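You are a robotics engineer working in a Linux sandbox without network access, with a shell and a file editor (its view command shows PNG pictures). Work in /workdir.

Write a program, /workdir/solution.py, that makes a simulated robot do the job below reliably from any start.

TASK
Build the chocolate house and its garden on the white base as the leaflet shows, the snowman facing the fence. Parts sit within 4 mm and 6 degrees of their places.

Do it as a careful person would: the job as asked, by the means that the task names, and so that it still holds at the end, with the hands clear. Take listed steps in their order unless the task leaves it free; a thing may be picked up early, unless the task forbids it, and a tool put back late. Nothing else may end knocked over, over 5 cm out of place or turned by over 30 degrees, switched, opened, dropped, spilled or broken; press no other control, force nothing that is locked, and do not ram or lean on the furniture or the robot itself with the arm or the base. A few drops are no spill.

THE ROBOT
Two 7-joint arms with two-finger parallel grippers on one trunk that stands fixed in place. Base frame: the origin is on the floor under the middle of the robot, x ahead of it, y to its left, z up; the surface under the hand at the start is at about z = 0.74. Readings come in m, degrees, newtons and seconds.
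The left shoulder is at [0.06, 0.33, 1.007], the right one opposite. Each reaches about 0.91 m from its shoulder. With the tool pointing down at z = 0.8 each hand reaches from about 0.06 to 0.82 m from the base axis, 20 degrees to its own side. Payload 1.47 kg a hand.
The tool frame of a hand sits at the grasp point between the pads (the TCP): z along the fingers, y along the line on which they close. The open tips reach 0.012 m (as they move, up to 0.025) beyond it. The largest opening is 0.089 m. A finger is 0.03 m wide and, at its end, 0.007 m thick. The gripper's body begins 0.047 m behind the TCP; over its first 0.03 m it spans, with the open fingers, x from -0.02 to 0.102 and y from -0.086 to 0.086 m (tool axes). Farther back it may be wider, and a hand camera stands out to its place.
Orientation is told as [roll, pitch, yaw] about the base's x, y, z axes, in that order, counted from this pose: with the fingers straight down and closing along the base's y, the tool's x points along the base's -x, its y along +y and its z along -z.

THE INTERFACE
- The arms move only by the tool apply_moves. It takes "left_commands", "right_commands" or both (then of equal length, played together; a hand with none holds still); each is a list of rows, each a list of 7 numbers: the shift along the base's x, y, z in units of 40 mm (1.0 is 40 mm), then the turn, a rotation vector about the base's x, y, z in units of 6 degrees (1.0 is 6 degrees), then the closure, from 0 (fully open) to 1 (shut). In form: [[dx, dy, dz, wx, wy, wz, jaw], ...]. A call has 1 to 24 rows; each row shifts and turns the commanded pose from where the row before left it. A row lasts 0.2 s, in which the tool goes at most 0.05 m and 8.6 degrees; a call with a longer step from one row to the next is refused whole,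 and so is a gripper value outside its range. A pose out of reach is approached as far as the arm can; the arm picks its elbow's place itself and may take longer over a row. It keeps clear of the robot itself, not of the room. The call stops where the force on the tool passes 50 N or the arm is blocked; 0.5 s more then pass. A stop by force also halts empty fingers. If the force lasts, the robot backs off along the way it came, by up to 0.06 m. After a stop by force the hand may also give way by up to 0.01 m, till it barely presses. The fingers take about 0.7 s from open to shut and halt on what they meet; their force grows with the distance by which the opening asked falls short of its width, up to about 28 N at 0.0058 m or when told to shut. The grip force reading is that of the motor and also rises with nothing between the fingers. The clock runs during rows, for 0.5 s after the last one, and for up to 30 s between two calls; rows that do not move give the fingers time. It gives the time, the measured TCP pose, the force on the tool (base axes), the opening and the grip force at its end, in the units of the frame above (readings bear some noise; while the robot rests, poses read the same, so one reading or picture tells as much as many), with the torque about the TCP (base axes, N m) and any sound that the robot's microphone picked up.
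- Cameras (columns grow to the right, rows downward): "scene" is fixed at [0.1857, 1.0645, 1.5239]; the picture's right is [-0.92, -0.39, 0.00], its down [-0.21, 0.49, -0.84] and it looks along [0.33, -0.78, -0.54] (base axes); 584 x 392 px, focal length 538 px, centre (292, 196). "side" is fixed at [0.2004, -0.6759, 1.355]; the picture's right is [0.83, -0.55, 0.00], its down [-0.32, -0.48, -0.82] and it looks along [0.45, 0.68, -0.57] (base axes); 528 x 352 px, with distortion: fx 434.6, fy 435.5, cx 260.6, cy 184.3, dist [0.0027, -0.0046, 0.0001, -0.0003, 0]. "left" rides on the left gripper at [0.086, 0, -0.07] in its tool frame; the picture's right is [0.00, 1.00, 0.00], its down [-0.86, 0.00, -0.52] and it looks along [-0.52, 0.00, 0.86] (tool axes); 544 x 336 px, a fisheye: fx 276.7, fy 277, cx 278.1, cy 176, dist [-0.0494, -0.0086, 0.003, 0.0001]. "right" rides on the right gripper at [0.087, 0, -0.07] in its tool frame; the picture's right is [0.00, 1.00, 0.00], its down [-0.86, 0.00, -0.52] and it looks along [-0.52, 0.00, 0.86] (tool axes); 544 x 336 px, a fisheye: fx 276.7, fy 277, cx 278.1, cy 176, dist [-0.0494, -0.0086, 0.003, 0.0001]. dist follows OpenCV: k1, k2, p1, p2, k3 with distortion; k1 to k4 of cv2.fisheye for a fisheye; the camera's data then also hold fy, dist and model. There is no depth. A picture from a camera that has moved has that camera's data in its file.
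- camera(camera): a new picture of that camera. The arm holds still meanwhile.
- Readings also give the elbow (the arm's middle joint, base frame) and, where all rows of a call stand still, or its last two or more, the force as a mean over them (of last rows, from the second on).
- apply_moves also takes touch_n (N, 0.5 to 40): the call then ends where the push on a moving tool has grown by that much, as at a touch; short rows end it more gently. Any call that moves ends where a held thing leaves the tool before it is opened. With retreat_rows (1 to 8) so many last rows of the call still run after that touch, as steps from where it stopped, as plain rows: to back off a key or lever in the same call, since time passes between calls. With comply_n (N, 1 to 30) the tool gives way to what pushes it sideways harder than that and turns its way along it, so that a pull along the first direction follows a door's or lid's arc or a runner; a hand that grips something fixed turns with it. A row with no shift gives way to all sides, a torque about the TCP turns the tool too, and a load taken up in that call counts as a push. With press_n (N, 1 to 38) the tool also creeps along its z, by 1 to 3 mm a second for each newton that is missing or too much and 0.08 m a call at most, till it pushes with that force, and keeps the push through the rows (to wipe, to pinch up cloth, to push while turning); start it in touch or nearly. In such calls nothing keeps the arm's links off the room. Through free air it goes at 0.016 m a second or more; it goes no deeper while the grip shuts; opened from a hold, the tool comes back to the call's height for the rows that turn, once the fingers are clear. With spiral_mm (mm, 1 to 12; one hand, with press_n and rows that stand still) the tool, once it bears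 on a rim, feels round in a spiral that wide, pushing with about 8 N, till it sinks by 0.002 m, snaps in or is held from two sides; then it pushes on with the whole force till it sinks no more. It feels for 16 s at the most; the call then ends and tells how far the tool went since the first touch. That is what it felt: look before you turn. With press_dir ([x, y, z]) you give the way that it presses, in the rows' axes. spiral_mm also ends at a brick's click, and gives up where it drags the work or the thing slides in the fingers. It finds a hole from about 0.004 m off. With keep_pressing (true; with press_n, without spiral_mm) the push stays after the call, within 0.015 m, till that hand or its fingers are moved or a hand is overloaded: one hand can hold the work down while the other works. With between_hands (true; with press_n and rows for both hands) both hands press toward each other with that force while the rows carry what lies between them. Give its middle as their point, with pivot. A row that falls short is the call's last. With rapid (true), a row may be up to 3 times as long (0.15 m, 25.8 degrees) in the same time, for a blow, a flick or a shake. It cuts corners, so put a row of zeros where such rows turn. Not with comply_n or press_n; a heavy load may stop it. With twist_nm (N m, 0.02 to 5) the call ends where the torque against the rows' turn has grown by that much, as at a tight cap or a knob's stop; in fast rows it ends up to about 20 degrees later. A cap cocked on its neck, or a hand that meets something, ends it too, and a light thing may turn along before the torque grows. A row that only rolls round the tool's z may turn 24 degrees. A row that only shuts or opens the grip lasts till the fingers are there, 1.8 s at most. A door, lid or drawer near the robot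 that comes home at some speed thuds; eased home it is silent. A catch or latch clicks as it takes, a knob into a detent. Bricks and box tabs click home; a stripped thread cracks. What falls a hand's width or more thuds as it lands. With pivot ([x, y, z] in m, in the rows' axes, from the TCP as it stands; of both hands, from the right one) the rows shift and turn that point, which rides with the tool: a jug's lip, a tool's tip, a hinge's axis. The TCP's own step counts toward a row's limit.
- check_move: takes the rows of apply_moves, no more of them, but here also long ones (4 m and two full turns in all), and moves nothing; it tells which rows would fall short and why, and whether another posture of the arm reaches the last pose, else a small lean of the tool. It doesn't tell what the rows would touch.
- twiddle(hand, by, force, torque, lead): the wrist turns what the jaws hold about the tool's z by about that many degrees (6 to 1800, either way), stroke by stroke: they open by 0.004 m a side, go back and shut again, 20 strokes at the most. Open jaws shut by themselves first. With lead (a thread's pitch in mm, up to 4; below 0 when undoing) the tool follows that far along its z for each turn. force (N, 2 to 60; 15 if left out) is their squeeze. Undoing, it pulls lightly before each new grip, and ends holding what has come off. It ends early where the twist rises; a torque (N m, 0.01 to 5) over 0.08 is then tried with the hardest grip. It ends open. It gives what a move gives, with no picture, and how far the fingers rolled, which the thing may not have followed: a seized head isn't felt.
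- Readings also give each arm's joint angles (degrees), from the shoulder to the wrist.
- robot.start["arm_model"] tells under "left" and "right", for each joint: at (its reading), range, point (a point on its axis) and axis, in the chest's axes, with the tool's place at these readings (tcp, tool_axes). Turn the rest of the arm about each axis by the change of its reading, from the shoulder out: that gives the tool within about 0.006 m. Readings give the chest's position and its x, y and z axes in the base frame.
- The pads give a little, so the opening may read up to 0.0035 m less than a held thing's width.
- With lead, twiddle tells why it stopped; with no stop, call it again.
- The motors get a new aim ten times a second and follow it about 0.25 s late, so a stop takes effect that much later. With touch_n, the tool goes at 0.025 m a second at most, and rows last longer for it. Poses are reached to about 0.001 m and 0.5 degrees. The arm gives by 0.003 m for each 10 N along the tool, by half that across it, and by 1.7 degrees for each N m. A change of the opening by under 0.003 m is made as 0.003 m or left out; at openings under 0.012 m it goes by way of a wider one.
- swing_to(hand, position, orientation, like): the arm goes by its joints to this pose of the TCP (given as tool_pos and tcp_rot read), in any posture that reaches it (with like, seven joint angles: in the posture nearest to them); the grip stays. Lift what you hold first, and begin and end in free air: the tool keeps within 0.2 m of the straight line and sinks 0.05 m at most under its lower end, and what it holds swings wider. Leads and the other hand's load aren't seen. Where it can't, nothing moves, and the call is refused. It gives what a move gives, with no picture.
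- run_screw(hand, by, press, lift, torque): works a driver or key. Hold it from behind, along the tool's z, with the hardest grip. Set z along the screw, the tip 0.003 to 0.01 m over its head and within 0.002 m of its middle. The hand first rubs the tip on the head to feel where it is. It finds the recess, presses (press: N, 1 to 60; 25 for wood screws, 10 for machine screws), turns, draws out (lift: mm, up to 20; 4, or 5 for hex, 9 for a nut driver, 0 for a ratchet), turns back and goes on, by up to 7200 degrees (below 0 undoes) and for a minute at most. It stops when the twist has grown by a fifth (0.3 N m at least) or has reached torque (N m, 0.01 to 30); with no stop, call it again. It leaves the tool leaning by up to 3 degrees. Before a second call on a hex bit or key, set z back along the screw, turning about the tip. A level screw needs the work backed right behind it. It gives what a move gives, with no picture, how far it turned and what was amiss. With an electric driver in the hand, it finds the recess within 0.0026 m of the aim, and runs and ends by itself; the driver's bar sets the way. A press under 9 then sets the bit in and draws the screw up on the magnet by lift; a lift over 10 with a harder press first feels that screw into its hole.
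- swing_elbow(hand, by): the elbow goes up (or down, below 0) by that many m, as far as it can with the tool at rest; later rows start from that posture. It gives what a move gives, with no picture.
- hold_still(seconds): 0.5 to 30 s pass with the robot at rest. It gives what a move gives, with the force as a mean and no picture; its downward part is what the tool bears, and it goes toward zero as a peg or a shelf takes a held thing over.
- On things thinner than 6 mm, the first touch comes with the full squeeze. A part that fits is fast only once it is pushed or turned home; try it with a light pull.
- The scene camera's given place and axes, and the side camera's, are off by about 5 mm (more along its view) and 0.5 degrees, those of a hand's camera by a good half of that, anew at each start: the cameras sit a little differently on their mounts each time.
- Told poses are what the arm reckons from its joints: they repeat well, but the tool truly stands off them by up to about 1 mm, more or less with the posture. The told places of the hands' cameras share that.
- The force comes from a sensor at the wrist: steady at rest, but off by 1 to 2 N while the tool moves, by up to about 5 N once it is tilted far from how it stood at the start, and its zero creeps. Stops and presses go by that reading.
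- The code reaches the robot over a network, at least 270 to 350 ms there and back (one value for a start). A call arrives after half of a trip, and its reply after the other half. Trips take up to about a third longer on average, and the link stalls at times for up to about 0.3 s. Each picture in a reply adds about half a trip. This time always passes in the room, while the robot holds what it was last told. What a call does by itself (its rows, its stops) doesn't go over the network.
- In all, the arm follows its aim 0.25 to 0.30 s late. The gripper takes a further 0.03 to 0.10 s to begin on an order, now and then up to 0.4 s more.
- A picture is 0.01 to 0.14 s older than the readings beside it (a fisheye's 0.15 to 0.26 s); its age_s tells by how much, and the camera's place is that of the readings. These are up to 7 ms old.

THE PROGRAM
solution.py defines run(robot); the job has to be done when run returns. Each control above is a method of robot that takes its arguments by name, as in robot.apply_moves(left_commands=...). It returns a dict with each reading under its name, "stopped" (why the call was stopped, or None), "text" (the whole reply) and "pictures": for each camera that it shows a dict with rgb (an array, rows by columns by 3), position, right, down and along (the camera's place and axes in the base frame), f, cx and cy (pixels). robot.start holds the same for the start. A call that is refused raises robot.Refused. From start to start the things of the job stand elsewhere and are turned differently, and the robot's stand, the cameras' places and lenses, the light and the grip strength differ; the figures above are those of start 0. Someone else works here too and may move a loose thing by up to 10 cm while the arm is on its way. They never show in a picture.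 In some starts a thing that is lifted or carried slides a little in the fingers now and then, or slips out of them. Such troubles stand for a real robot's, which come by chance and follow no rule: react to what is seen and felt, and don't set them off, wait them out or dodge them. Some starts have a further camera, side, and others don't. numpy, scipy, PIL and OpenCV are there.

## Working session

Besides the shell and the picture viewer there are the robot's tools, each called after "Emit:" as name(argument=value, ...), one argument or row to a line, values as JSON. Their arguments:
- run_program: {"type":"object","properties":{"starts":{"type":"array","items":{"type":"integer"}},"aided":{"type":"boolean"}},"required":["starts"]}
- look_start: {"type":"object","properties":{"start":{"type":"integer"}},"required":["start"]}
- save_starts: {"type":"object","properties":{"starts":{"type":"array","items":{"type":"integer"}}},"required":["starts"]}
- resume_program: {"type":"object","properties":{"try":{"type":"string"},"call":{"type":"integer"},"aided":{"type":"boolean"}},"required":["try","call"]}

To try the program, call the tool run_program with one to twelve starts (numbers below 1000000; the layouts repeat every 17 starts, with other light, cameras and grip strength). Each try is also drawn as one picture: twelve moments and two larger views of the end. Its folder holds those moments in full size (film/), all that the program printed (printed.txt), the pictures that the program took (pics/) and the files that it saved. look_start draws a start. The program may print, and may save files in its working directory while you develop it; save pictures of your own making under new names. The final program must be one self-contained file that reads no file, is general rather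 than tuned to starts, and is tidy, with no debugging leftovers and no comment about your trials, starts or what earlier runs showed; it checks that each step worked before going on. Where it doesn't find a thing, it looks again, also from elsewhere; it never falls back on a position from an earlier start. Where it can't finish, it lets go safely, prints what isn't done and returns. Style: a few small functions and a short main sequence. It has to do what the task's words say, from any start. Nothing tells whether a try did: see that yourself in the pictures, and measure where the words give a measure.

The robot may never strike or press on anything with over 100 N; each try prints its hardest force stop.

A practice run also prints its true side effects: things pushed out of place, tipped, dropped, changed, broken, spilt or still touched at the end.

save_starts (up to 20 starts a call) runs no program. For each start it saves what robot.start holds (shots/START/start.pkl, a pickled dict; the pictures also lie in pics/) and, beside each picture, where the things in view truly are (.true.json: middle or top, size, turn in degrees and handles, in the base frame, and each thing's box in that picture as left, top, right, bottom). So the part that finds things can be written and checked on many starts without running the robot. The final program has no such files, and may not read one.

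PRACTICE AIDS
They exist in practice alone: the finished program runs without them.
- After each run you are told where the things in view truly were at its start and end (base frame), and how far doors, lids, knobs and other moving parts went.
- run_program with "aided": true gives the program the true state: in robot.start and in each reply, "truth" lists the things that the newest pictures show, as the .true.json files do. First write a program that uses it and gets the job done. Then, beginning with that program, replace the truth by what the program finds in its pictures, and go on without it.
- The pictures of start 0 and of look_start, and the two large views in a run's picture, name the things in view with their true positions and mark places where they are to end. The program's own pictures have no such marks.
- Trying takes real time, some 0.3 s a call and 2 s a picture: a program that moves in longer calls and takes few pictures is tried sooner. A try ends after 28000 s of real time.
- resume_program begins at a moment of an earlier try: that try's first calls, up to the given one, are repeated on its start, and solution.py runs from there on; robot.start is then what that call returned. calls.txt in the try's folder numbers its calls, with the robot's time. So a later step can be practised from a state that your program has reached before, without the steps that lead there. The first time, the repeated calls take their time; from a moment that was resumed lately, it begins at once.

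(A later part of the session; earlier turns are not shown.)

```bash
cd /workdir; cat src/a_geometry.py src/b_kit.py
```

```text
"""Build the chocolate house and its garden, in the order of the leaflet.

Lengths are in mm, angles in degrees and poses are 4 x 4 matrices in the robot's base frame.
"""
import collections
import contextlib
import functools
import itertools

import cv2
import numpy as np
from numpy.linalg import inv, norm
from scipy import ndimage
from scipy.optimize import least_squares
from scipy.sparse.csgraph import dijkstra
from scipy.spatial import ConvexHull
from scipy.spatial.transform import Rotation


class Trouble(Exception):
    """A step did not work."""


class Lost(Trouble):
    """A thing is not where it was thought to be."""

    def __init__(self, thing):
        super().__init__(f"the {thing.name} is not where it was")
        self.thing = thing


# ---------------------------------------------------------------- poses

def shift(x=0.0, y=0.0, z=0.0):
    pose = np.eye(4)
    pose[:3, 3] = x, y, z
    return pose


def posed(shifts, turns):
    """The poses given by arrays of shifts and of rotation vectors."""
    poses = np.tile(np.eye(4), (*np.shape(turns)[:-1], 1, 1))
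    poses[..., :3, 3] = shifts
    poses[..., :3, :3] = Rotation.from_rotvec(np.reshape(turns, (-1, 3)), True).as_matrix().reshape(*np.shape(turns), 3)
    return poses


def twist(step):
    return posed(step[:3], step[3:6])


def untwist(pose):
    return np.r_[pose[:3, 3], Rotation.from_matrix(pose[:3, :3]).as_rotvec(degrees=True)]


def turn(axis, angle):
    return twist(angle * np.eye(6)[3 + "xyz".index(axis)])


def carry(pose, points):
    return points @ pose[:3, :3].T + pose[:3, 3]


def unit(vectors):
    return vectors / (norm(vectors, axis=-1, keepdims=True) + 1e-12)


def bearing(vector):
    return np.degrees(np.arctan2(vector[1], vector[0]))


def sine(angle):
    return np.sin(np.radians(angle))


def gap(start, goal):
    """Shift and turn from one pose to another, in the base's axes."""
    return np.r_[goal[:3, 3] - start[:3, 3], untwist(goal @ inv(start))[3:]]


def stepped(pose, step):
    """The pose shifted, and turned about its own origin, in the base's axes."""
    return shift(*pose[:3, 3]) @ twist(step) @ shift(*-pose[:3, 3]) @ pose


DOWN = turn("y", 180)


# ---------------------------------------------------------------- shapes

class Solid:
    """A convex solid: its bounding planes and points along its edges."""

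    def __init__(self, corners, colour=None, spacing=2.5):
        self.corners, self.colour = np.array(corners, float), colour
        hull = ConvexHull(self.corners)
        self.planes = np.unique(hull.equations.round(5), axis=0)
        self.middle = self.corners.mean(0)
        self.radius = norm(self.corners - self.middle, axis=1).max()
        edges = []
        for face, others in enumerate(hull.neighbors):
            for corner, other in enumerate(others):
                first, second = hull.equations[[face, other], :3]
                if face < other and first @ second < 0.9999:
                    a, b = self.corners[np.delete(hull.simplices[face], corner)]
                    edges += [[p, unit(b - a), first, second, first + second] for p in dots(a, b, spacing)]
        self.edges = np.array(edges)

    def entry(self, origin, rays):
        """How far along each unit ray the solid begins; infinite for a miss."""
        found, toward = np.full(len(rays), np.inf), self.middle - origin
        near = (rays @ toward) ** 2 > toward @ toward - self.radius ** 2
        if not near.any():
            return found
        slope = rays[near] @ self.planes[:, :3].T + 1e-12
        length = -(self.planes @ np.r_[origin, 1]) / slope
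        enter = np.where(slope < 0, length, -np.inf).max(1)
        leave = np.where(slope > 0, length, np.inf).min(1)
        found[near] = np.where((enter < leave) & (enter > 0), enter, np.inf)
        return found

    def depths(self, points):
        """How far each point lies outside; below zero within."""
        return (points @ self.planes[:, :3].T + self.planes[:, 3]).max(1)

    def distance(self, points, limit=30.0):
        return self.depths(points[norm(points - self.middle, axis=1) < self.radius + limit]).min(initial=limit)


class Shape:
    """Convex solids joined rigidly.

    Marks are edges drawn on a face; they stand in for the outline. A round shape names the axis it is round about."""

    def __init__(self, solids, marks=None, axis=None):
        self.solids, self.marks, self.axis = solids, marks, axis
        self.telling = np.array([name != axis for name in "xyz"])
        self.edges = np.concatenate([solid.edges for solid in solids])
        self.points = self.edges[:, 0]
        self.corners = np.concatenate([np.zeros((1, 3))] + [solid.corners for solid in solids])
        self.middle = np.array([0, 0, self.corners[:, 2].min() + self.corners[:, 2].max()]) / 2
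        self.reach = norm(self.corners, axis=1).max()

    def spin(self, rotation):
        """A rotation, made about the shape's middle."""
        return shift(*self.middle) @ rotation @ shift(*-self.middle)


class Thing:
    """A shape at a pose. It moves along with its carrier, if it has one."""

    def __init__(self, name, shape, pose=np.eye(4), carrier=None):
        self.name, self.shape, self.local, self.carrier = name, shape, pose, carrier
        self.upright = True

    @property
    def pose(self):
        return self.local if self.carrier is None else self.carrier.pose @ self.local

    @pose.setter
    def pose(self, pose):
        self.local = pose if self.carrier is None else inv(self.carrier.pose) @ pose

    @property
    def state(self):
        return self.carrier, self.local, self.upright

    @state.setter
    def state(self, state):
        self.carrier, self.local, self.upright = state

    @property
    def middle(self):
        return carry(self.pose, self.shape.middle)

    def put_on(self, carrier):
        pose = self.pose
        self.carrier = carrier
        self.pose = pose

    @property
    def level(self):
        """Whether it stands upright or lies flat."""
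        return self.upright or abs(self.pose[2, :3]).max() > 0.99999

    def spans(self, doubt):
        """How far it may be off along and about its own axes."""
        up = np.array([0, 0, 1]) if self.upright else abs(self.pose[2, :3]).round()
        moving, turning = (1 - up, up / 2) if self.level else np.ones((2, 3))
        return doubt * np.r_[moving, turning * self.shape.telling]

    def at(self, pose):
        return Thing(self.name, self.shape, pose)

    def entry(self, origin, rays):
        local = inv(self.pose)
        origin, rays = carry(local, origin), rays @ local[:3, :3].T
        return np.min([solid.entry(origin, rays) for solid in self.shape.solids], axis=0)

    def distance(self, other):
        """The clearance to another thing, up to 30 mm; below zero where they overlap."""
        found = []
        for a, b in ((self, other), (other, self)):
            points = carry(inv(a.pose) @ b.pose, b.shape.points)
            found += [solid.distance(points) for solid in a.shape.solids]
        return min(found)

    def sinks_into(self, other):
        """Whether it reaches well into another thing, other than by one of its openings."""
        points = np.concatenate([solid.edges[:, 0] for solid in self.shape.solids if solid.colour])
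        points, marks = carry(inv(other.pose) @ self.pose, points), other.shape.marks
        sunk = points[np.min([solid.depths(points) for solid in other.shape.solids], axis=0) < -3]
        if marks is None:
            return len(sunk) > 0
        nearest = marks[norm(sunk[:, None] - marks[:, 0], axis=2).argmin(1)]
        return (((sunk - nearest[:, 0]) * nearest[:, 4])[:, :2].sum(1) < -3).any()


def dots(a, b, spacing):
    count = max(1, round(norm(b - a) / spacing))
    return a + (np.arange(count)[:, None] + 0.5) / count * (b - a)


def box(xs, ys, zs, colour=None, spacing=2.5):
    return Solid(list(itertools.product(xs, ys, zs)), colour, spacing)


def plate(outline, colour, thickness=7.0, x=0.0):
    """A convex outline in x and z, given thickness along y."""
    return Solid([(x + u, y, v) for u, v in outline for y in (-thickness / 2, thickness / 2)], colour)


def mirrored(half):
    return half + [(-u, v) for u, v in half if u]


def turned(profile, colour, sides=20):
    """A convex profile of (radius, z) swept round the z axis."""
    angles = np.arange(sides) * 2 * np.pi / sides
    return Solid([(r * np.cos(a), r * np.sin(a), z) for r, z in profile for a in angles], colour)


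def ball(radius, height, colour, top=80):
    angles = np.radians(np.linspace(-80, top, 11))
    return turned([(radius * np.cos(a), height + radius * np.sin(a)) for a in angles], colour)


def rim(corners, z, spacing=3.0):
    """Edge marks round a level polygon; the dark side is to the left of its course."""
    corners = np.array([(x, y, z) for x, y in corners], float)
    up, marks = np.array([0.0, 0.0, 1.0]), []
    for a, b in zip(corners, np.roll(corners, -1, axis=0)):
        marks += [[p, unit(b - a), up, -up, np.cross(up, unit(b - a))] for p in dots(a, b, spacing)]
    return np.array(marks)


def oblong(x, y, half_x, half_y):
    return [(x - half_x, y - half_y), (x + half_x, y - half_y), (x + half_x, y + half_y), (x - half_x, y + half_y)]


def circle(x, y, radius, sides=16):
    return [(x + radius * np.cos(a), y + radius * np.sin(a)) for a in np.arange(sides) * 2 * np.pi / sides]


# ---------------------------------------------------------------- the kit
# A part's origin is the middle of its foot. The base's origin is the middle of its top, with the fence toward -y.

BOARD, SOCKET = 16.0, 10.0
SLOPE = np.degrees(np.arctan(0.75))


def openings(slots, holes=()):
    """Marks round the slots (middle and half sizes) and the holes (middle and radius) of a board."""
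    return np.concatenate([rim(oblong(*slot), 0) for slot in slots] + [rim(circle(*hole), 0) for hole in holes])


def scallop(x, y):
    """Marks along both sides of an arc of icing on a roof."""
    return np.concatenate([rim([(x + (6.7 + side) * sine(90 + angle), y - np.sign(side) * (9.7 + side) * sine(angle))
                                for angle in range(-60, 61, 24)], 11, 5)[:5] for side in (1.2, -1.2)])


SLAB = box((-130, 130), (-90, 90), (-BOARD, 0), "white", 5)
BASE = Shape([SLAB], np.r_[SLAB.edges[SLAB.edges[:, 0, 2] > -0.1], openings(
    [(0, -24.5, 50.35, 3.85), (0, 68.5, 50.35, 3.85), (-46.5, 22, 3.85, 40.85), (46.5, 22, 3.85, 40.85),
     (0, -34.5, 14.35, 3.85), (-101, 45, 9.35, 3.85), (101, 45, 9.35, 3.85), (-80, -74, 35.35, 3.85),
     (80, -74, 35.35, 3.85)], [(97, -25, 6.45), (-26, -74, 5.45), (26, -74, 5.45)])])
RACK = Shape([box((-68, 68), (-102, 102), (-BOARD, 0), spacing=8)], openings(
    [(0, 84, 50.35, 3.85), (0, 42, 50.35, 3.85), (0, 0, 40.85, 3.85), (0, -42, 40.85, 3.85), (0, -84, 14.35, 3.85)]))
TRAY = Shape([box((-95, 95), (-108, 96), (-BOARD, 0), spacing=8)], openings(
    [(-47, 77, 9.35, 3.85), (47, 77, 9.35, 3.85), (-47, 33, 35.35, 3.85), (47, 33, 35.35, 3.85)],
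    [(-72, -19, 5.45), (-26, -19, 5.45), (22, -19, 6.45), (72, -19, 4.3)]))
GABLE = Shape([plate(mirrored([(50, 0), (50, 62.5), (0, 100)]), "brown")]
              + [plate([(side * u, v) for u, v in outline], "brown") for side in (-1, 1) for outline in
                 ([(50, 50), (58.5, 50), (57, 57.3), (50, 62.5)], [(58.5, 50), (65.4, 60), (61.2, 62.9), (57, 57.3)])])
WALL = Shape([plate(mirrored([(40.5, 0), (40.5, 61)]), "brown")])
DOOR = Shape([plate(mirrored([(14, 0)] + circle(0, 42, 14)[:4] + [(0, 56)]), "red")])
ROOF = Shape([box((-34, 34), (-61, 61), (3.7, 10.7), "dark"), plate([(20, 10.7), (0, 31), (-20, 10.7)], "brown", 24)])
MID_SLAB = shift(0, 0, 7.2)
ICING = Shape(ROOF.solids, np.concatenate([scallop(x, side * y) for x in (-26.7, -8.6, 9.5, 25.6)
                                           for y in (29.4, 49.1) for side in (-1, 1)]))
WAFER = Shape([Solid([(x, y, z) for x in (-60, 60) for y, z in circle(0, 6.5, 6.5, 20)], "striped")], axis="x")
TREE = Shape([plate(mirrored(half), "green") for half in
              ([(9, 0), (9, 18)], [(25, 18), (12, 42)], [(19, 42), (8, 63)], [(13.5, 63), (0, 88)])])
BALL = np.array([0.0, 0.0, 23.0])
BODY = Shape([ball(17.7, BALL[2], "cream", 66), turned([(6, 0), (6, 7)], "cream")], axis="z")
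HOLLOW = Shape([ball(17.7, 0, None, 66)], rim(circle(0, 0, 4.2), 15.0, 1.5))
HEAD = Shape([ball(12, 18.3, "hatted"), turned([(3.5, 0), (3.5, 8)], None), turned([(12.5, 28), (12.5, 30)], "dark"),
              turned([(8, 30), (8, 41)], "dark"),
              Solid([(x, 11, z) for x, z in circle(0, 18.3, 2, 8)] + [(0, 20, 18.3)], None, 1)], axis="z")
STICK = Shape([turned([(5, 0), (5, 60)], "candy")], axis="z")
FENCE = Shape([plate(mirrored([(7, 0), (7, 33), (0, 40)]), "orange", x=x) for x in range(-28, 29, 14)])
TENT = Shape([Solid([(x, y, z) for x, z in ((0, 0), (158, 276), (190, 0)) for y in (-210, 210)], "printed", 8)])
TABLE = Shape([box((-2000, 2000), (-2000, 2000), (-1000, 0), spacing=4000)])
BOARDS = BASE, RACK, TRAY


@functools.lru_cache(None)
def hand_shape(opening):
    """The gripper with its camera and wrist, in the tool's frame."""
    half = opening / 2
    tip = fingertip(opening)
    finger = [(half, tip), (half + 7, tip), (half + 32, tip - 59), (half + 26, tip - 68), (half, tip - 45)]
    knuckle = [(half + 32, tip - 59), (60 + 0.31 * opening, -42 - 0.28 * opening), (62, -85), (20, -80)]
    solids = [Solid([(x, side * y, z) for x in (-width, width) for y, z in outline], spacing=4)
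              for side in (-1, 1) for outline, width in ((finger, 15.5), (knuckle, 9))]
    body = [(x, y, z) for xs, half_y, z in (((-22, 30), 42, -47), ((-34, 38), 52, -62), ((-45, 45), 52, -270))
            for x in xs for y in (-half_y, half_y)]
    camera = [(x, y, z) for x, z in ((74, -78), (90, -58), (112, -80), (45, -140), (35, -125)) for y in (-15, 15)]
    return Shape(solids + [Solid(body, spacing=6), Solid(camera, spacing=5),
                           box((-64, -34), (-20, 20), (-125, -78), spacing=5)])


def fingertip(opening):
    """How far the tips reach beyond the TCP; the fingers ride on a parallelogram."""
    return np.sqrt(55 ** 2 - (opening / 2 - 9) ** 2) - 29.9
```

```bash
cd /workdir; cat src/c_vision.py
```

```text
# ---------------------------------------------------------------- seeing

WORKSPACE = np.float32(np.moveaxis(np.mgrid[280:940:6, -560:561:6, 3:112:6], 0, -1))

# Brightness, redness and blueness on a log scale against the table's wood, with their spread.
TONES = {"wood": ((0, 0, 0), (0.35, 0.05, 0.06)), "board": ((-0.15, 0.1, -0.1), (0.35, 0.05, 0.06)),
         "white": ((0.5, -0.14, 0.2), (0.35, 0.04, 0.05)), "cream": ((0.3, -0.09, 0.08), (0.3, 0.035, 0.05)),
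         "brown": ((-0.7, 0.25, -0.08), (0.3, 0.08, 0.09)), "dark": ((-1.1, 0.12, 0.1), (0.33, 0.09, 0.08)),
         "red": ((-0.4, 0.65, 0.2), (0.4, 0.2, 0.12)), "green": ((-0.6, -0.5, -0.32), (0.4, 0.17, 0.14)),
         "orange": ((-0.35, 0.28, -0.42), (0.35, 0.12, 0.11)), "candy": ((0.05, 0.15, 0.2), (0.35, 0.14, 0.08))}
AKIN = {"brown": "dark", "dark": "brown", "candy": "red", "hatted": "dark"}


def sample(image, pixels):
    pixels = pixels.astype(np.float32)
    return cv2.remap(image, pixels[..., 0], pixels[..., 1], cv2.INTER_CUBIC, borderMode=cv2.BORDER_REPLICATE)


def halved(image):
    """Every other pixel of every other row, in one line."""
    return image[:-1:2, :-1:2].reshape(-1, *image.shape[2:])


def stripes(brightness, colour):
    """The bands of a picture along which dark spots of a colour take turns with light ones."""
    dark, light = ((3 * cv2.morphologyEx(brightness, peaks, np.ones((size, size))) - 0.4).clip(0, 1)
                   for peaks, size in ((cv2.MORPH_BLACKHAT, 7), (cv2.MORPH_TOPHAT, 13)))
    return np.minimum(*[4 * cv2.morphologyEx(cv2.GaussianBlur(spots, (0, 0), 1.2), cv2.MORPH_CLOSE, np.ones((11, 11)))
                        for spots in (dark * colour, light)]).clip(0, 1)


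def told_camera(picture):
    pose = shift(*1000 * np.array(picture["position"]))
    pose[:3, :3] = Rotation.from_matrix(np.array([picture[k] for k in ("right", "down", "along")]).T).as_matrix()
    return pose


class View:
    """A picture from a hand's fisheye camera, with that hand in the way."""

    def __init__(self, picture, camera, hand):
        self.rgb = np.asarray(picture["rgb"], np.float32)
        self.focal = np.array([picture["f"], picture.get("fy", picture["f"])])
        self.centre = np.array([picture["cx"], picture["cy"]])
        self.lens = np.r_[np.array(picture["dist"])[3::-1], 1.0]
        self.camera, self.hand = camera, hand
        lit = (cv2.blur(self.rgb.max(2), (3, 3)) > 9).astype(np.uint8)
        self.field = cv2.erode(cv2.fillConvexPoly(0 * lit, cv2.convexHull(cv2.findNonZero(lit)), 1),
                               np.ones((9, 9), np.uint8), borderValue=0)
        self.clear = self.without(self.field, [Thing("fingers", Shape(hand.shape.solids[:4]), hand.pose)])

    def pixels(self, points):
        local = (points - self.camera[:3, 3]) @ self.camera[:3, :3]
        angle = np.minimum(np.arctan2(norm(local[..., :2], axis=-1), local[..., 2]), 1.5)
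        return unit(local[..., :2]) * (angle * np.polyval(self.lens, angle ** 2))[..., None] * self.focal + self.centre

    def rays(self):
        """The direction in which each pixel of the halved picture looks."""
        spread = (halved(np.indices(self.field.T.shape).T) - self.centre) / self.focal
        angles = np.linspace(0, 1.5, 200)
        angle = np.interp(norm(spread, axis=1), angles * np.polyval(self.lens, angles ** 2), angles)
        return np.c_[unit(spread) * np.sin(angle)[:, None], np.cos(angle)] @ self.camera[:3, :3].T

    def without(self, mask, things):
        """A mask of the picture with some things cut out."""
        mask = mask.copy()
        for thing in things:
            for solid in thing.shape.solids:
                cv2.fillConvexPoly(mask, cv2.convexHull(np.int32(self.pixels(carry(thing.pose, solid.edges[:, 0])))), 0)
        return mask

    @staticmethod
    def shows(pixels, mask):
        column, row = np.clip(pixels.round().astype(int), 0, np.array(mask.shape[::-1]) - 1).T
        return mask[row, column].T > 0

    def colours(self, points, others):
        """The colour at each of an array of points; nan where the point is hidden."""
        pixels, sight = self.pixels(points.reshape(-1, 3)), points.reshape(-1, 3) - self.camera[:3, 3]
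        seen, rays, far = self.shows(pixels, self.clear), unit(sight), norm(sight, axis=1)
        for other in others:
            seen &= other.entry(self.camera[:3, 3], rays) > far - 1
        colours = sample(self.rgb, pixels.reshape(len(points), -1, 2)).clip(0).reshape(-1, 3)
        return np.where(seen[:, None], colours, np.nan).reshape(points.shape)

    def tones(self, table):
        """How much each pixel of the halved picture looks like each colour, next to the table's wood."""
        level = np.log(cv2.GaussianBlur(self.rgb, (0, 0), 0.8) + 8)
        tone = np.dstack([level.mean(2), level[..., 0] - level[..., 1], level[..., 2] - level[..., 1]])
        wood = self.pixels(WORKSPACE[:, :, 0] + (0, 0, table))
        tone = (tone - np.median(sample(tone, wood)[self.shows(wood, self.clear)], axis=0))[:-1:2, :-1:2]
        near = {name: np.exp(-0.5 * (((tone - mean) / spread) ** 2).sum(2)) for name, (mean, spread) in TONES.items()}
        total = sum(near.values()) + 0.003
        like = {name: np.float32(value / total) for name, value in near.items()}
        striped = stripes(np.float32(tone[..., 0]), like["brown"]) * (like["board"] + like["brown"] + like["orange"])
        return {**like, "hatted": like["cream"], "striped": striped, "printed": 1 - like["wood"] - like["board"]}

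    def outline(self, thing, others):
        """The points of a thing's outline that the picture should show, with the direction out of the thing."""
        eye = self.camera[:3, 3]
        edges = thing.shape.edges if thing.shape.marks is None else thing.shape.marks
        points = carry(thing.pose, edges[:, 0])
        tangent, first, second, outward = np.moveaxis(edges[:, 1:] @ thing.pose[:3, :3].T, 1, 0)
        sight = points - eye
        normal = unit(np.cross(tangent, sight))
        normal *= np.sign((normal * outward).sum(1))[:, None]
        keep = ((first * sight).sum(1) * (second * sight).sum(1) < 0) & self.shows(self.pixels(points), self.field)
        keep &= norm(np.cross(tangent, unit(sight)), axis=1) > 0.25
        points, normal, sight = points[keep], normal[keep], sight[keep]
        depth = norm(sight, axis=1)
        inner, outer = (unit(unit(sight) + side * 1.5 / self.focal[0] * normal) for side in (-1, 1))
        seen = np.ones(len(points), bool)
        if thing.shape.marks is None:
            seen = np.isinf(thing.entry(eye, outer))
        for other in [self.hand] + others:
            if other is not thing:
                seen &= (other.entry(eye, inner) > depth - 1) & (other.entry(eye, outer) > depth - 1)
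        return points[seen], normal[seen]


class Trace:
    """The strength of edges found across the outline of a thing in one view."""
    STEP = 0.25

    def __init__(self, view, thing, others, reach):
        self.view = view
        self.points, normal = view.outline(thing, others)
        self.start = view.pixels(self.points)
        along = unit(view.pixels(self.points + 0.1 * unit(np.cross(normal, self.points - view.camera[:3, 3])))
                     - self.start)
        self.across = along[:, ::-1] * (1, -1)
        self.across *= np.sign(((view.pixels(self.points + 0.1 * normal) - self.start) * self.across).sum(1))[:, None]
        self.offsets = np.arange(-reach - 2, reach + 2.01, self.STEP)
        self.strength = np.zeros((len(self.points), len(self.offsets)))
        if len(self.points):
            line = self.start[:, None] + self.offsets[:, None] * self.across[:, None]
            profile = sum(sample(view.rgb, line + k * along[:, None]) for k in (-1, 0, 1)) / 3
            slope = ndimage.gaussian_filter1d(profile, 2.5, axis=1, order=1) / self.STEP
            strength = norm(slope, axis=2) if thing.shape.marks is None else np.maximum(-slope.sum(2) / 1.73, 0)
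            self.strength = strength / (norm(profile, axis=2).mean(1, keepdims=True) + 60)

    def moved(self, change):
        """How many pixels each point goes across its edge when the things are moved."""
        return ((self.view.pixels(carry(change, self.points)) - self.start) * self.across).sum(1)

    def nearest(self, expected):
        """The offset of the clear edge closest to the expected one; nan where there is none."""
        before, here, after = self.strength[:, :-2], self.strength[:, 1:-1], self.strength[:, 2:]
        peak = (here > before) & (here >= after) & (here > 0.018)
        peak &= here > 0.45 * ndimage.maximum_filter1d(here, 13, axis=1)
        place = self.offsets[1:-1] + self.STEP * 0.5 * (before - after) / np.minimum(before - 2 * here + after, -1e-9)
        miss = np.where(peak, abs(place - expected[:, None]), np.inf)
        return np.where(peak.any(1), place[np.arange(len(place)), miss.argmin(1)], np.nan)


def best_trial(traces, slopes, spans):
    """The step that lays the outline on the most edges, sought on ever finer grids."""
    count = int(min(15, 7000 ** (1 / len(spans)))) | 1
    grid = np.array(list(itertools.product(np.linspace(-1, 1, count), repeat=len(spans))))
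    rows = np.arange(0, len(slopes), 1 + len(slopes) // 400)
    strength, slopes = np.concatenate([trace.strength for trace in traces])[rows], slopes[rows]
    best = np.zeros(len(spans))
    for zoom in (1.0, 0.3):
        blur = max(1.0, zoom * np.median(norm(slopes * spans, axis=1)) / count / Trace.STEP)
        score = ndimage.gaussian_filter1d(strength / (strength + 0.04), blur, axis=1)
        score -= score.mean(1, keepdims=True)
        trials = best + zoom * spans * grid
        met = sum(np.interp(trials @ slope, traces[0].offsets, row, 0, 0) for slope, row in zip(slopes, score))
        best = trials[met.argmax()]
    return best


def fit(thing, views, others, spans, traced=None):
    """Move a thing so that its outline, or that of what it carries, lies on the pictures' edges.

    spans holds how far it may be off along and about its own axes. Returns the share of the outline that is met."""
    spans = np.array(spans, float)
    free = np.flatnonzero(spans)
    total, share = np.zeros(len(free)), 0.0

    def change(step):
        return thing.pose @ twist(step @ np.eye(6)[free]) @ inv(thing.pose)

    for stage in range(3):
        traces = [Trace(view, part, others, 3 if stage else 16) for view in views for part in traced or [thing]]
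        slopes = np.array([np.concatenate([trace.moved(change(0.01 * axis)) for trace in traces]) / 0.01
                           for axis in np.eye(len(free))]).T
        if len(slopes) < 12:
            return 0.0
        step = np.r_[np.zeros(len(free)) if stage else best_trial(traces, slopes, spans[free]), 0.0]
        slopes = np.c_[slopes, np.ones(len(slopes))]
        ends = np.cumsum([len(trace.points) for trace in traces])[:-1]
        prior = np.diag(np.r_[1 / spans[free] ** 2, 10.0])
        for scale in (1.5, 1.0, 0.7, 0.5, 0.5):
            expected = slopes @ step
            found = np.concatenate([t.nearest(e) for t, e in zip(traces, np.split(expected, ends))])
            miss = np.nan_to_num(found - expected, nan=99.0)
            weighted = slopes.T / (1 + (miss / scale) ** 2) ** 2
            step += np.linalg.solve(weighted @ slopes + prior, weighted @ miss - prior @ (step + np.r_[total, 0]))
        thing.pose, total, share = change(step[:-1]) @ thing.pose, total + step[:-1], np.mean(abs(miss) < 0.8)
    return share


class Evidence:
    """Where a view shows some colours, as far as the known things don't account for them."""

    def __init__(self, view, colours, known, table):
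        self.view, self.rows, self.columns = view, *(side // 2 for side in view.field.shape)
        rays, tones, maps = view.rays(), view.tones(table), []
        depths = np.float32([thing.entry(view.camera[:3, 3], rays) for thing in known])
        self.depth, printed = depths.min(0) + 2, np.array([thing.shape is TENT for thing in known])[depths.argmin(0)]
        for colour in colours:
            akin = AKIN.get(colour, colour)
            alike = [Thing(thing.name, Shape([solid]), thing.pose) for thing in known for solid in thing.shape.solids
                     if solid.colour in (colour, akin)]
            fresh = halved(cv2.erode(view.without(np.ones_like(view.clear), alike), np.ones((3, 3)))) * ~printed
            like = tones[colour] + 0.7 * tones[akin] * (akin != colour)
            like = cv2.morphologyEx(like, cv2.MORPH_CLOSE, np.ones((3, 3))).ravel()
            maps.append(np.float32([like * fresh, 1 - like * (1 - fresh)]) * halved(view.clear))
        self.maps, angles = np.concatenate(maps, axis=1), np.linspace(0.01, 1.2, 50)
        radii = angles * np.polyval(view.lens, angles ** 2)
        self.scale = np.float32(np.polyfit(np.cos(angles), radii / np.sin(angles), 3))

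    def shown(self, points, colours, poses):
        """For points at each of a stack of poses: how much they show their colours, and how much they count."""
        local = np.float32(inv(self.view.camera) @ poses)[:, :3]
        x, y, z = np.moveaxis(local[..., :3] @ points.T + local[..., 3:], 1, 0)
        far = np.sqrt(x * x + y * y + z * z)
        scale = np.polyval(self.scale, (z / far).clip(0)) / far
        (fx, fy), (cx, cy) = np.float32([self.view.focal, self.view.centre + 1]) / 2
        pixel = (np.int32((y * scale * fy + cy).clip(0, self.rows - 1)) * self.columns
                 + np.int32((x * scale * fx + cx).clip(0, self.columns - 1)))
        weight = (far < self.depth[pixel]) * (300 / far.clip(200)) ** 2
        return self.maps[:, pixel + len(self.depth) * colours] * weight


class Search:
    """A search for a thing, or for what it carries, by its colours."""

    def __init__(self, thing, traced, views, known, table):
        self.shape, self.table, self.random = thing.shape, table, np.random.default_rng(0)
        self.colours = sorted({solid.colour for part in traced for solid in part.shape.solids} - {None})
        self.evidence = [Evidence(view, self.colours, known, table) for view in views]
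        skin, fringe = zip(*(self.probes(part, inv(thing.pose) @ part.pose, -np.inf if part is thing else SOCKET)
                             for part in traced))
        self.skin, self.fringe = self.evenly(sum(skin, []), 300), self.evenly(sum(fringe, []), 150)
        self.middle = self.skin[0].mean(0)
        self.floors = [other for other in known if other.shape in (*BOARDS, TABLE)]

    def probes(self, part, pose, lowest):
        """Points on a part's skin and just beyond its edges, each with two normals and the number of its colour."""
        solids, skin, fringe = part.shape.solids, [], []
        cloud = self.random.uniform(part.shape.corners.min(0), part.shape.corners.max(0), (12000, 3))
        for solid in filter(lambda solid: solid.colour, solids):
            points = cloud[abs(solid.depths(cloud) + 1) < 0.7]
            normals = solid.planes[(points @ solid.planes[:, :3].T + solid.planes[:, 3]).argmax(1), :3]
            edge, _, *faces, outward = solid.edges.swapaxes(0, 1)
            beyond = edge + 5 * unit(outward)
            for group, at, first, second in ((skin, points, normals, normals), (fringe, beyond, *faces)):
                free = np.min([other.depths(at + first + second) for other in solids], axis=0) > 0
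                rows = np.c_[carry(pose, at), first @ pose[:3, :3].T, second @ pose[:3, :3].T]
                group.extend((*row, self.colours.index(solid.colour)) for row in rows[free & (at[:, 2] > lowest)])
        return skin, fringe

    def evenly(self, probes, count):
        """Some of the probes, in such an order that the first few are evenly spread too."""
        probes = np.float32(self.random.permutation(probes)[:4000])
        marks, chosen, apart = probes[:, :3] + 3 * probes[:, 3:6], [0], np.inf
        while len(chosen) < count:
            apart = np.minimum(apart, norm(marks - marks[chosen[-1]], axis=1))
            chosen.append(apart.argmax())
        return *np.split(probes[chosen, :9], 3, axis=1), np.int32(probes[chosen, 9])

    def scores(self, poses, thinning=1):
        """For a stack of poses, how well the thing's image covers the colours, and what share of it shows them."""
        (points, normals, _, colours), (beyond, first, second, tints) = (
            [column[:len(column) // thinning] for column in probes] for probes in (self.skin, self.fringe))
        total = hits = size = 0
        for evidence in self.evidence:
            toward = np.float32(unit((inv(poses) @ evidence.view.camera[:, 3])[:, :3] - self.middle))
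            hit, count = (evidence.shown(points, colours, poses) * (4 * toward @ normals.T).clip(0)).mean(2)
            rim = (toward @ first.T) * (toward @ second.T) < 0.08
            spilt, seen = (evidence.shown(beyond, tints, poses) * rim).mean(2)
            total += hit - 0.5 * (count - hit) - 0.8 * count * spilt / (seen + 0.01)
            hits, size = hits + hit, size + count
        for floor in self.floors:
            local = np.float32(inv(floor.pose) @ poses)[:, :3]
            low, high = np.float32([floor.shape.corners.min(0) + 1, floor.shape.corners.max(0) - 1])[..., None]
            places = local[..., :3] @ points[points[:, 2] > min(SOCKET, 0.6 * self.middle[2])][:40].T + local[..., 3:]
            total -= size * ((low < places) & (places < high)).all(1).mean(1)
        return total, hits / (size + 0.1)

    def seeds(self, tilts, levels, count):
        """Poses that have a point of the skin where its colour shows, each with one of these tilts and levels."""
        cells, random = WORKSPACE.reshape(-1, 3) + np.float32((0, 0, self.table)), self.random
        chosen = random.integers(len(self.skin[0]), size=count)
        points, colours, anchors = self.skin[0][chosen], self.skin[3][chosen], np.zeros((count, 3))
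        for colour in set(colours):
            hit, weight = sum(evidence.shown(cells, colour, np.eye(4)[None])[:, 0] for evidence in self.evidence)
            chance = np.float64(hit / (weight + 0.5)) ** 4 + 1e-12
            anchors[colours == colour] = random.choice(cells, sum(colours == colour), p=chance / chance.sum())
        poses = posed(0, np.outer(random.uniform(0, 360, count), (0, 0, 1))) @ random.choice(tilts, count)
        poses[:, :3, 3] = anchors - (poses[:, :3, :3] @ points[..., None])[..., 0]
        poses[:, 2, 3] = self.table + random.choice(levels, count) - (poses[:, 2, :3] @ self.shape.corners.T).min(1)
        return poses

    def middles(self, poses):
        return poses[..., :3, :] @ np.r_[self.middle, 1]

    def climb(self, poses, free):
        """Improve the best of some poses by ever finer trials, along and about the base's free axes."""
        def tried(steps, thinning):
            trials = posed(self.middles(poses)[:, None] + steps[..., :3], steps[..., 3:]) @ (
                posed(-self.middles(poses), 0 * steps[:, 0, 3:]) @ poses)[:, None]
            return trials, self.scores(trials.reshape(-1, 4, 4), thinning)[0].reshape(len(poses), -1)

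        scores = np.concatenate([self.scores(some, 4)[0] for some in np.array_split(poses, len(poses) // 600 + 1)])
        reach = np.repeat((0.7, 90 / norm(self.skin[0] - self.middle, axis=1).max()), 3) * free
        for spread, count in zip((9, 7, 5, 4, 3, 2, 2, 1.2, 1), np.geomspace(len(poses) / 250, 6, 9).round()):
            poses, thinning = poses[spread_out(self.middles(poses), scores, count, count // 3)], 1 + (spread > 3)
            steps = spread * reach * self.random.normal(size=(len(poses), 50, 6)) * (np.arange(50) > 0)[:, None]
            best = np.take_along_axis(steps, np.argsort(-tried(steps, thinning)[1])[:, :8, None], 1)
            trials, scores = tried(best.cumsum(1) / np.arange(1, 9)[:, None], thinning)
            poses, scores = trials[np.arange(len(poses)), scores.argmax(1)], scores.max(1)
        return poses[scores > 0.4 * scores.max()]


def spread_out(places, scores, count, crowd):
    """The numbers of the places that score best, with no more than a crowd of them close together."""
    chosen = []
    for index in np.argsort(-scores):
        if len(chosen) < count and (norm(places[chosen] - places[index], axis=1) < 30).sum() < crowd:
            chosen.append(index)
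    return chosen


def find_leaflet(views, known, table):
    """The leaflet faces the robot, and covers an oblong in which no picture shows the table's wood."""
    cells = WORKSPACE[:, :, 0].reshape(-1, 3) + np.float32((0, 0, table))
    hit, weight = np.concatenate([Evidence(view, ["printed"], known, table).shown(cells, 0, np.eye(4)[None])
                                  for view in views], axis=1)
    covered = np.float32(((hit + 0.01) / (weight + 0.01)).min(0) * weight.any(0)).reshape(WORKSPACE.shape[:2])
    foot = np.outer([-2] * 4 + [1] * 16, np.ones(70))
    match = cv2.filter2D(covered, -1, foot, anchor=(35, 4), borderType=cv2.BORDER_REPLICATE)
    leaflet = Thing("leaflet", TENT, shift(*cells[match.argmax(), :2] - 3, table))
    fit(leaflet, views, known, (8, 4, 0, 0, 0, 3))
    return leaflet


def face_icing(thing, views, others, icing, flips, slips):
    """Flip a model, or leave it, so that its icing lies on the white in the pictures, or else is out of sight."""
    poses = [thing.pose] + [thing.pose @ flip for flip in flips]
    points = np.array([[carry(pose @ slip, icing) for slip in slips] for pose in poses])
    score = np.zeros(points.shape[:2])
    score[0] = 0.02 * len(views)
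    for view in views:
        level = np.log(view.colours(points, others).mean(3) + 8)
        if np.isfinite(level).any():
            score += np.nan_to_num(level - np.nanpercentile(level, 30) - 0.3).mean(2)
    thing.pose = poses[score.max(1).argmax()]
    return True


def face_roof(roof, views, others):
    """The scallops on a roof bulge toward its eave. A fallen roof may lie upside down."""
    scallops = ICING.marks[:, 0] - 1.2 * ICING.marks[:, 4]
    flips = [MID_SLAB @ turn(axis, 180) @ inv(MID_SLAB) for axis in ("z" if roof.upright else "zxy")]
    return face_icing(roof, views, others, scallops, flips, [shift(x) for x in np.arange(-3, 3.1, 0.5)])


def face_wall(wall, views, others):
    """The windows of a side wall lie above its middle."""
    bars = np.array([(x, y, z) for x in np.r_[-27:-8, 9:28] for y in (-4, 4) for z in (22, 33, 44)])
    slips = [shift(0, 0, z) for z in (-0.7, 0, 0.7)]
    return wall.upright or face_icing(wall, views, others, bars, [WALL.spin(turn("y", 180))], slips)


def face_stick(stick, views, others):
    """Either end of a stick may be its foot."""
    if stick.pose[2, 2] < -0.3:
        stick.pose = stick.pose @ STICK.spin(turn("x", 180))
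    return True


def face_body(body, views, others):
    """Roll a fallen body's model, so that its hole lies on the dark spot in the pictures, or else is out of sight."""
    if body.upright:
        return True
    centre = carry(body.pose, BALL)
    tilts = np.array([turn("x", tilt) for tilt in range(21, 181, 3)])
    turns = np.concatenate([turn("z", yaw) @ tilts for yaw in range(0, 360, 4)])
    rings = np.array([[(x, y, z) for x, y in circle(0, 0, radius, 8)] for radius, z in ((2, 15.2), (7, 15.6))])
    points = centre + np.einsum("nij,rpj->nrpi", turns[:, :3, :3], rings)
    score = 0.02 * turns[:, :3, 2] @ body.pose[:3, 2]
    for view in views:
        level = np.log(view.colours(points, [other for other in others if other is not body]) + 8).mean(3)
        facing = turns[:, :3, 2] @ unit(view.camera[:3, 3] - centre)
        darkness = level[:, 1].min(1) - level[:, 0].mean(1)
        score += np.nan_to_num(darkness.clip(-0.05) - 0.05) * (3 * facing - 0.7).clip(0, 1)
    if turns[score.argmax(), :3, 2] @ body.pose[:3, 2] < sine(84):
        body.pose = shift(*centre) @ turns[score.argmax()] @ shift(*-BALL)
    return True


def face_wafer(wafer, views, others):
    """Slide a wafer's model along to where the first view shows its six stripes, and then to where its ends are."""
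    along = np.arange(-180, 181)
    toward = unit((carry(inv(wafer.pose), views[0].camera[:3, 3]) - WAFER.middle) * (0, 1, 1))
    line = carry(wafer.pose, np.outer(along, (1, 0, 0)) + WAFER.middle + 6.5 * toward)
    level = np.log(views[0].colours(line, [])[:, 1] + 8)
    dark = np.nan_to_num(np.minimum(np.roll(level, 9), np.roll(level, -9)) - level).clip(0, 0.3) / 0.3
    striped = np.mean([np.roll(ndimage.gaussian_filter1d(dark, 2), x) for x in range(-49, 47, 19)], axis=0)
    if striped.max() > max(0.5, striped[abs(along) < 12].max() + 0.08):
        wafer.pose = wafer.pose @ shift(along[striped.argmax()])
        fit(wafer, views, others, (8, 0, 0, 0, 0, 0))
    return striped.max() > 0.4


def face_head(head, views, others):
    """Turn the head's model so that its nose lies on the orange in the pictures, or else points away unseen."""
    if not head.upright:
        return False
    yaws = np.arange(360)
    strip = np.array([(x, y, 18.3) for x in (0, -4, 4) for y in np.arange(13, 16.6, 0.7)])
    points = np.array([carry(head.pose @ turn("z", yaw), strip) for yaw in yaws])
    hiding = [Thing("skull", Shape(HEAD.solids[:-1]), head.pose)] + [other for other in others if other is not head]
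    score = 0.0
    for view in views:
        level = np.log(view.colours(points, hiding) + 8).reshape(len(yaws), 3, -1, 3)
        orange = level @ (1.5, -1, -0.5)
        score += np.nan_to_num(orange[:, 0] - np.fmax(orange[:, 1], orange[:, 2])).mean(1)
    score = ndimage.gaussian_filter1d(score, 2, mode="wrap")
    seen = score.max() > 0.15
    behind = bearing(carry(inv(head.pose), np.mean([view.camera[:3, 3] for view in views], axis=0))) + 110
    head.pose = head.pose @ turn("z", yaws[score.argmax()] if seen else behind)
    return seen
```

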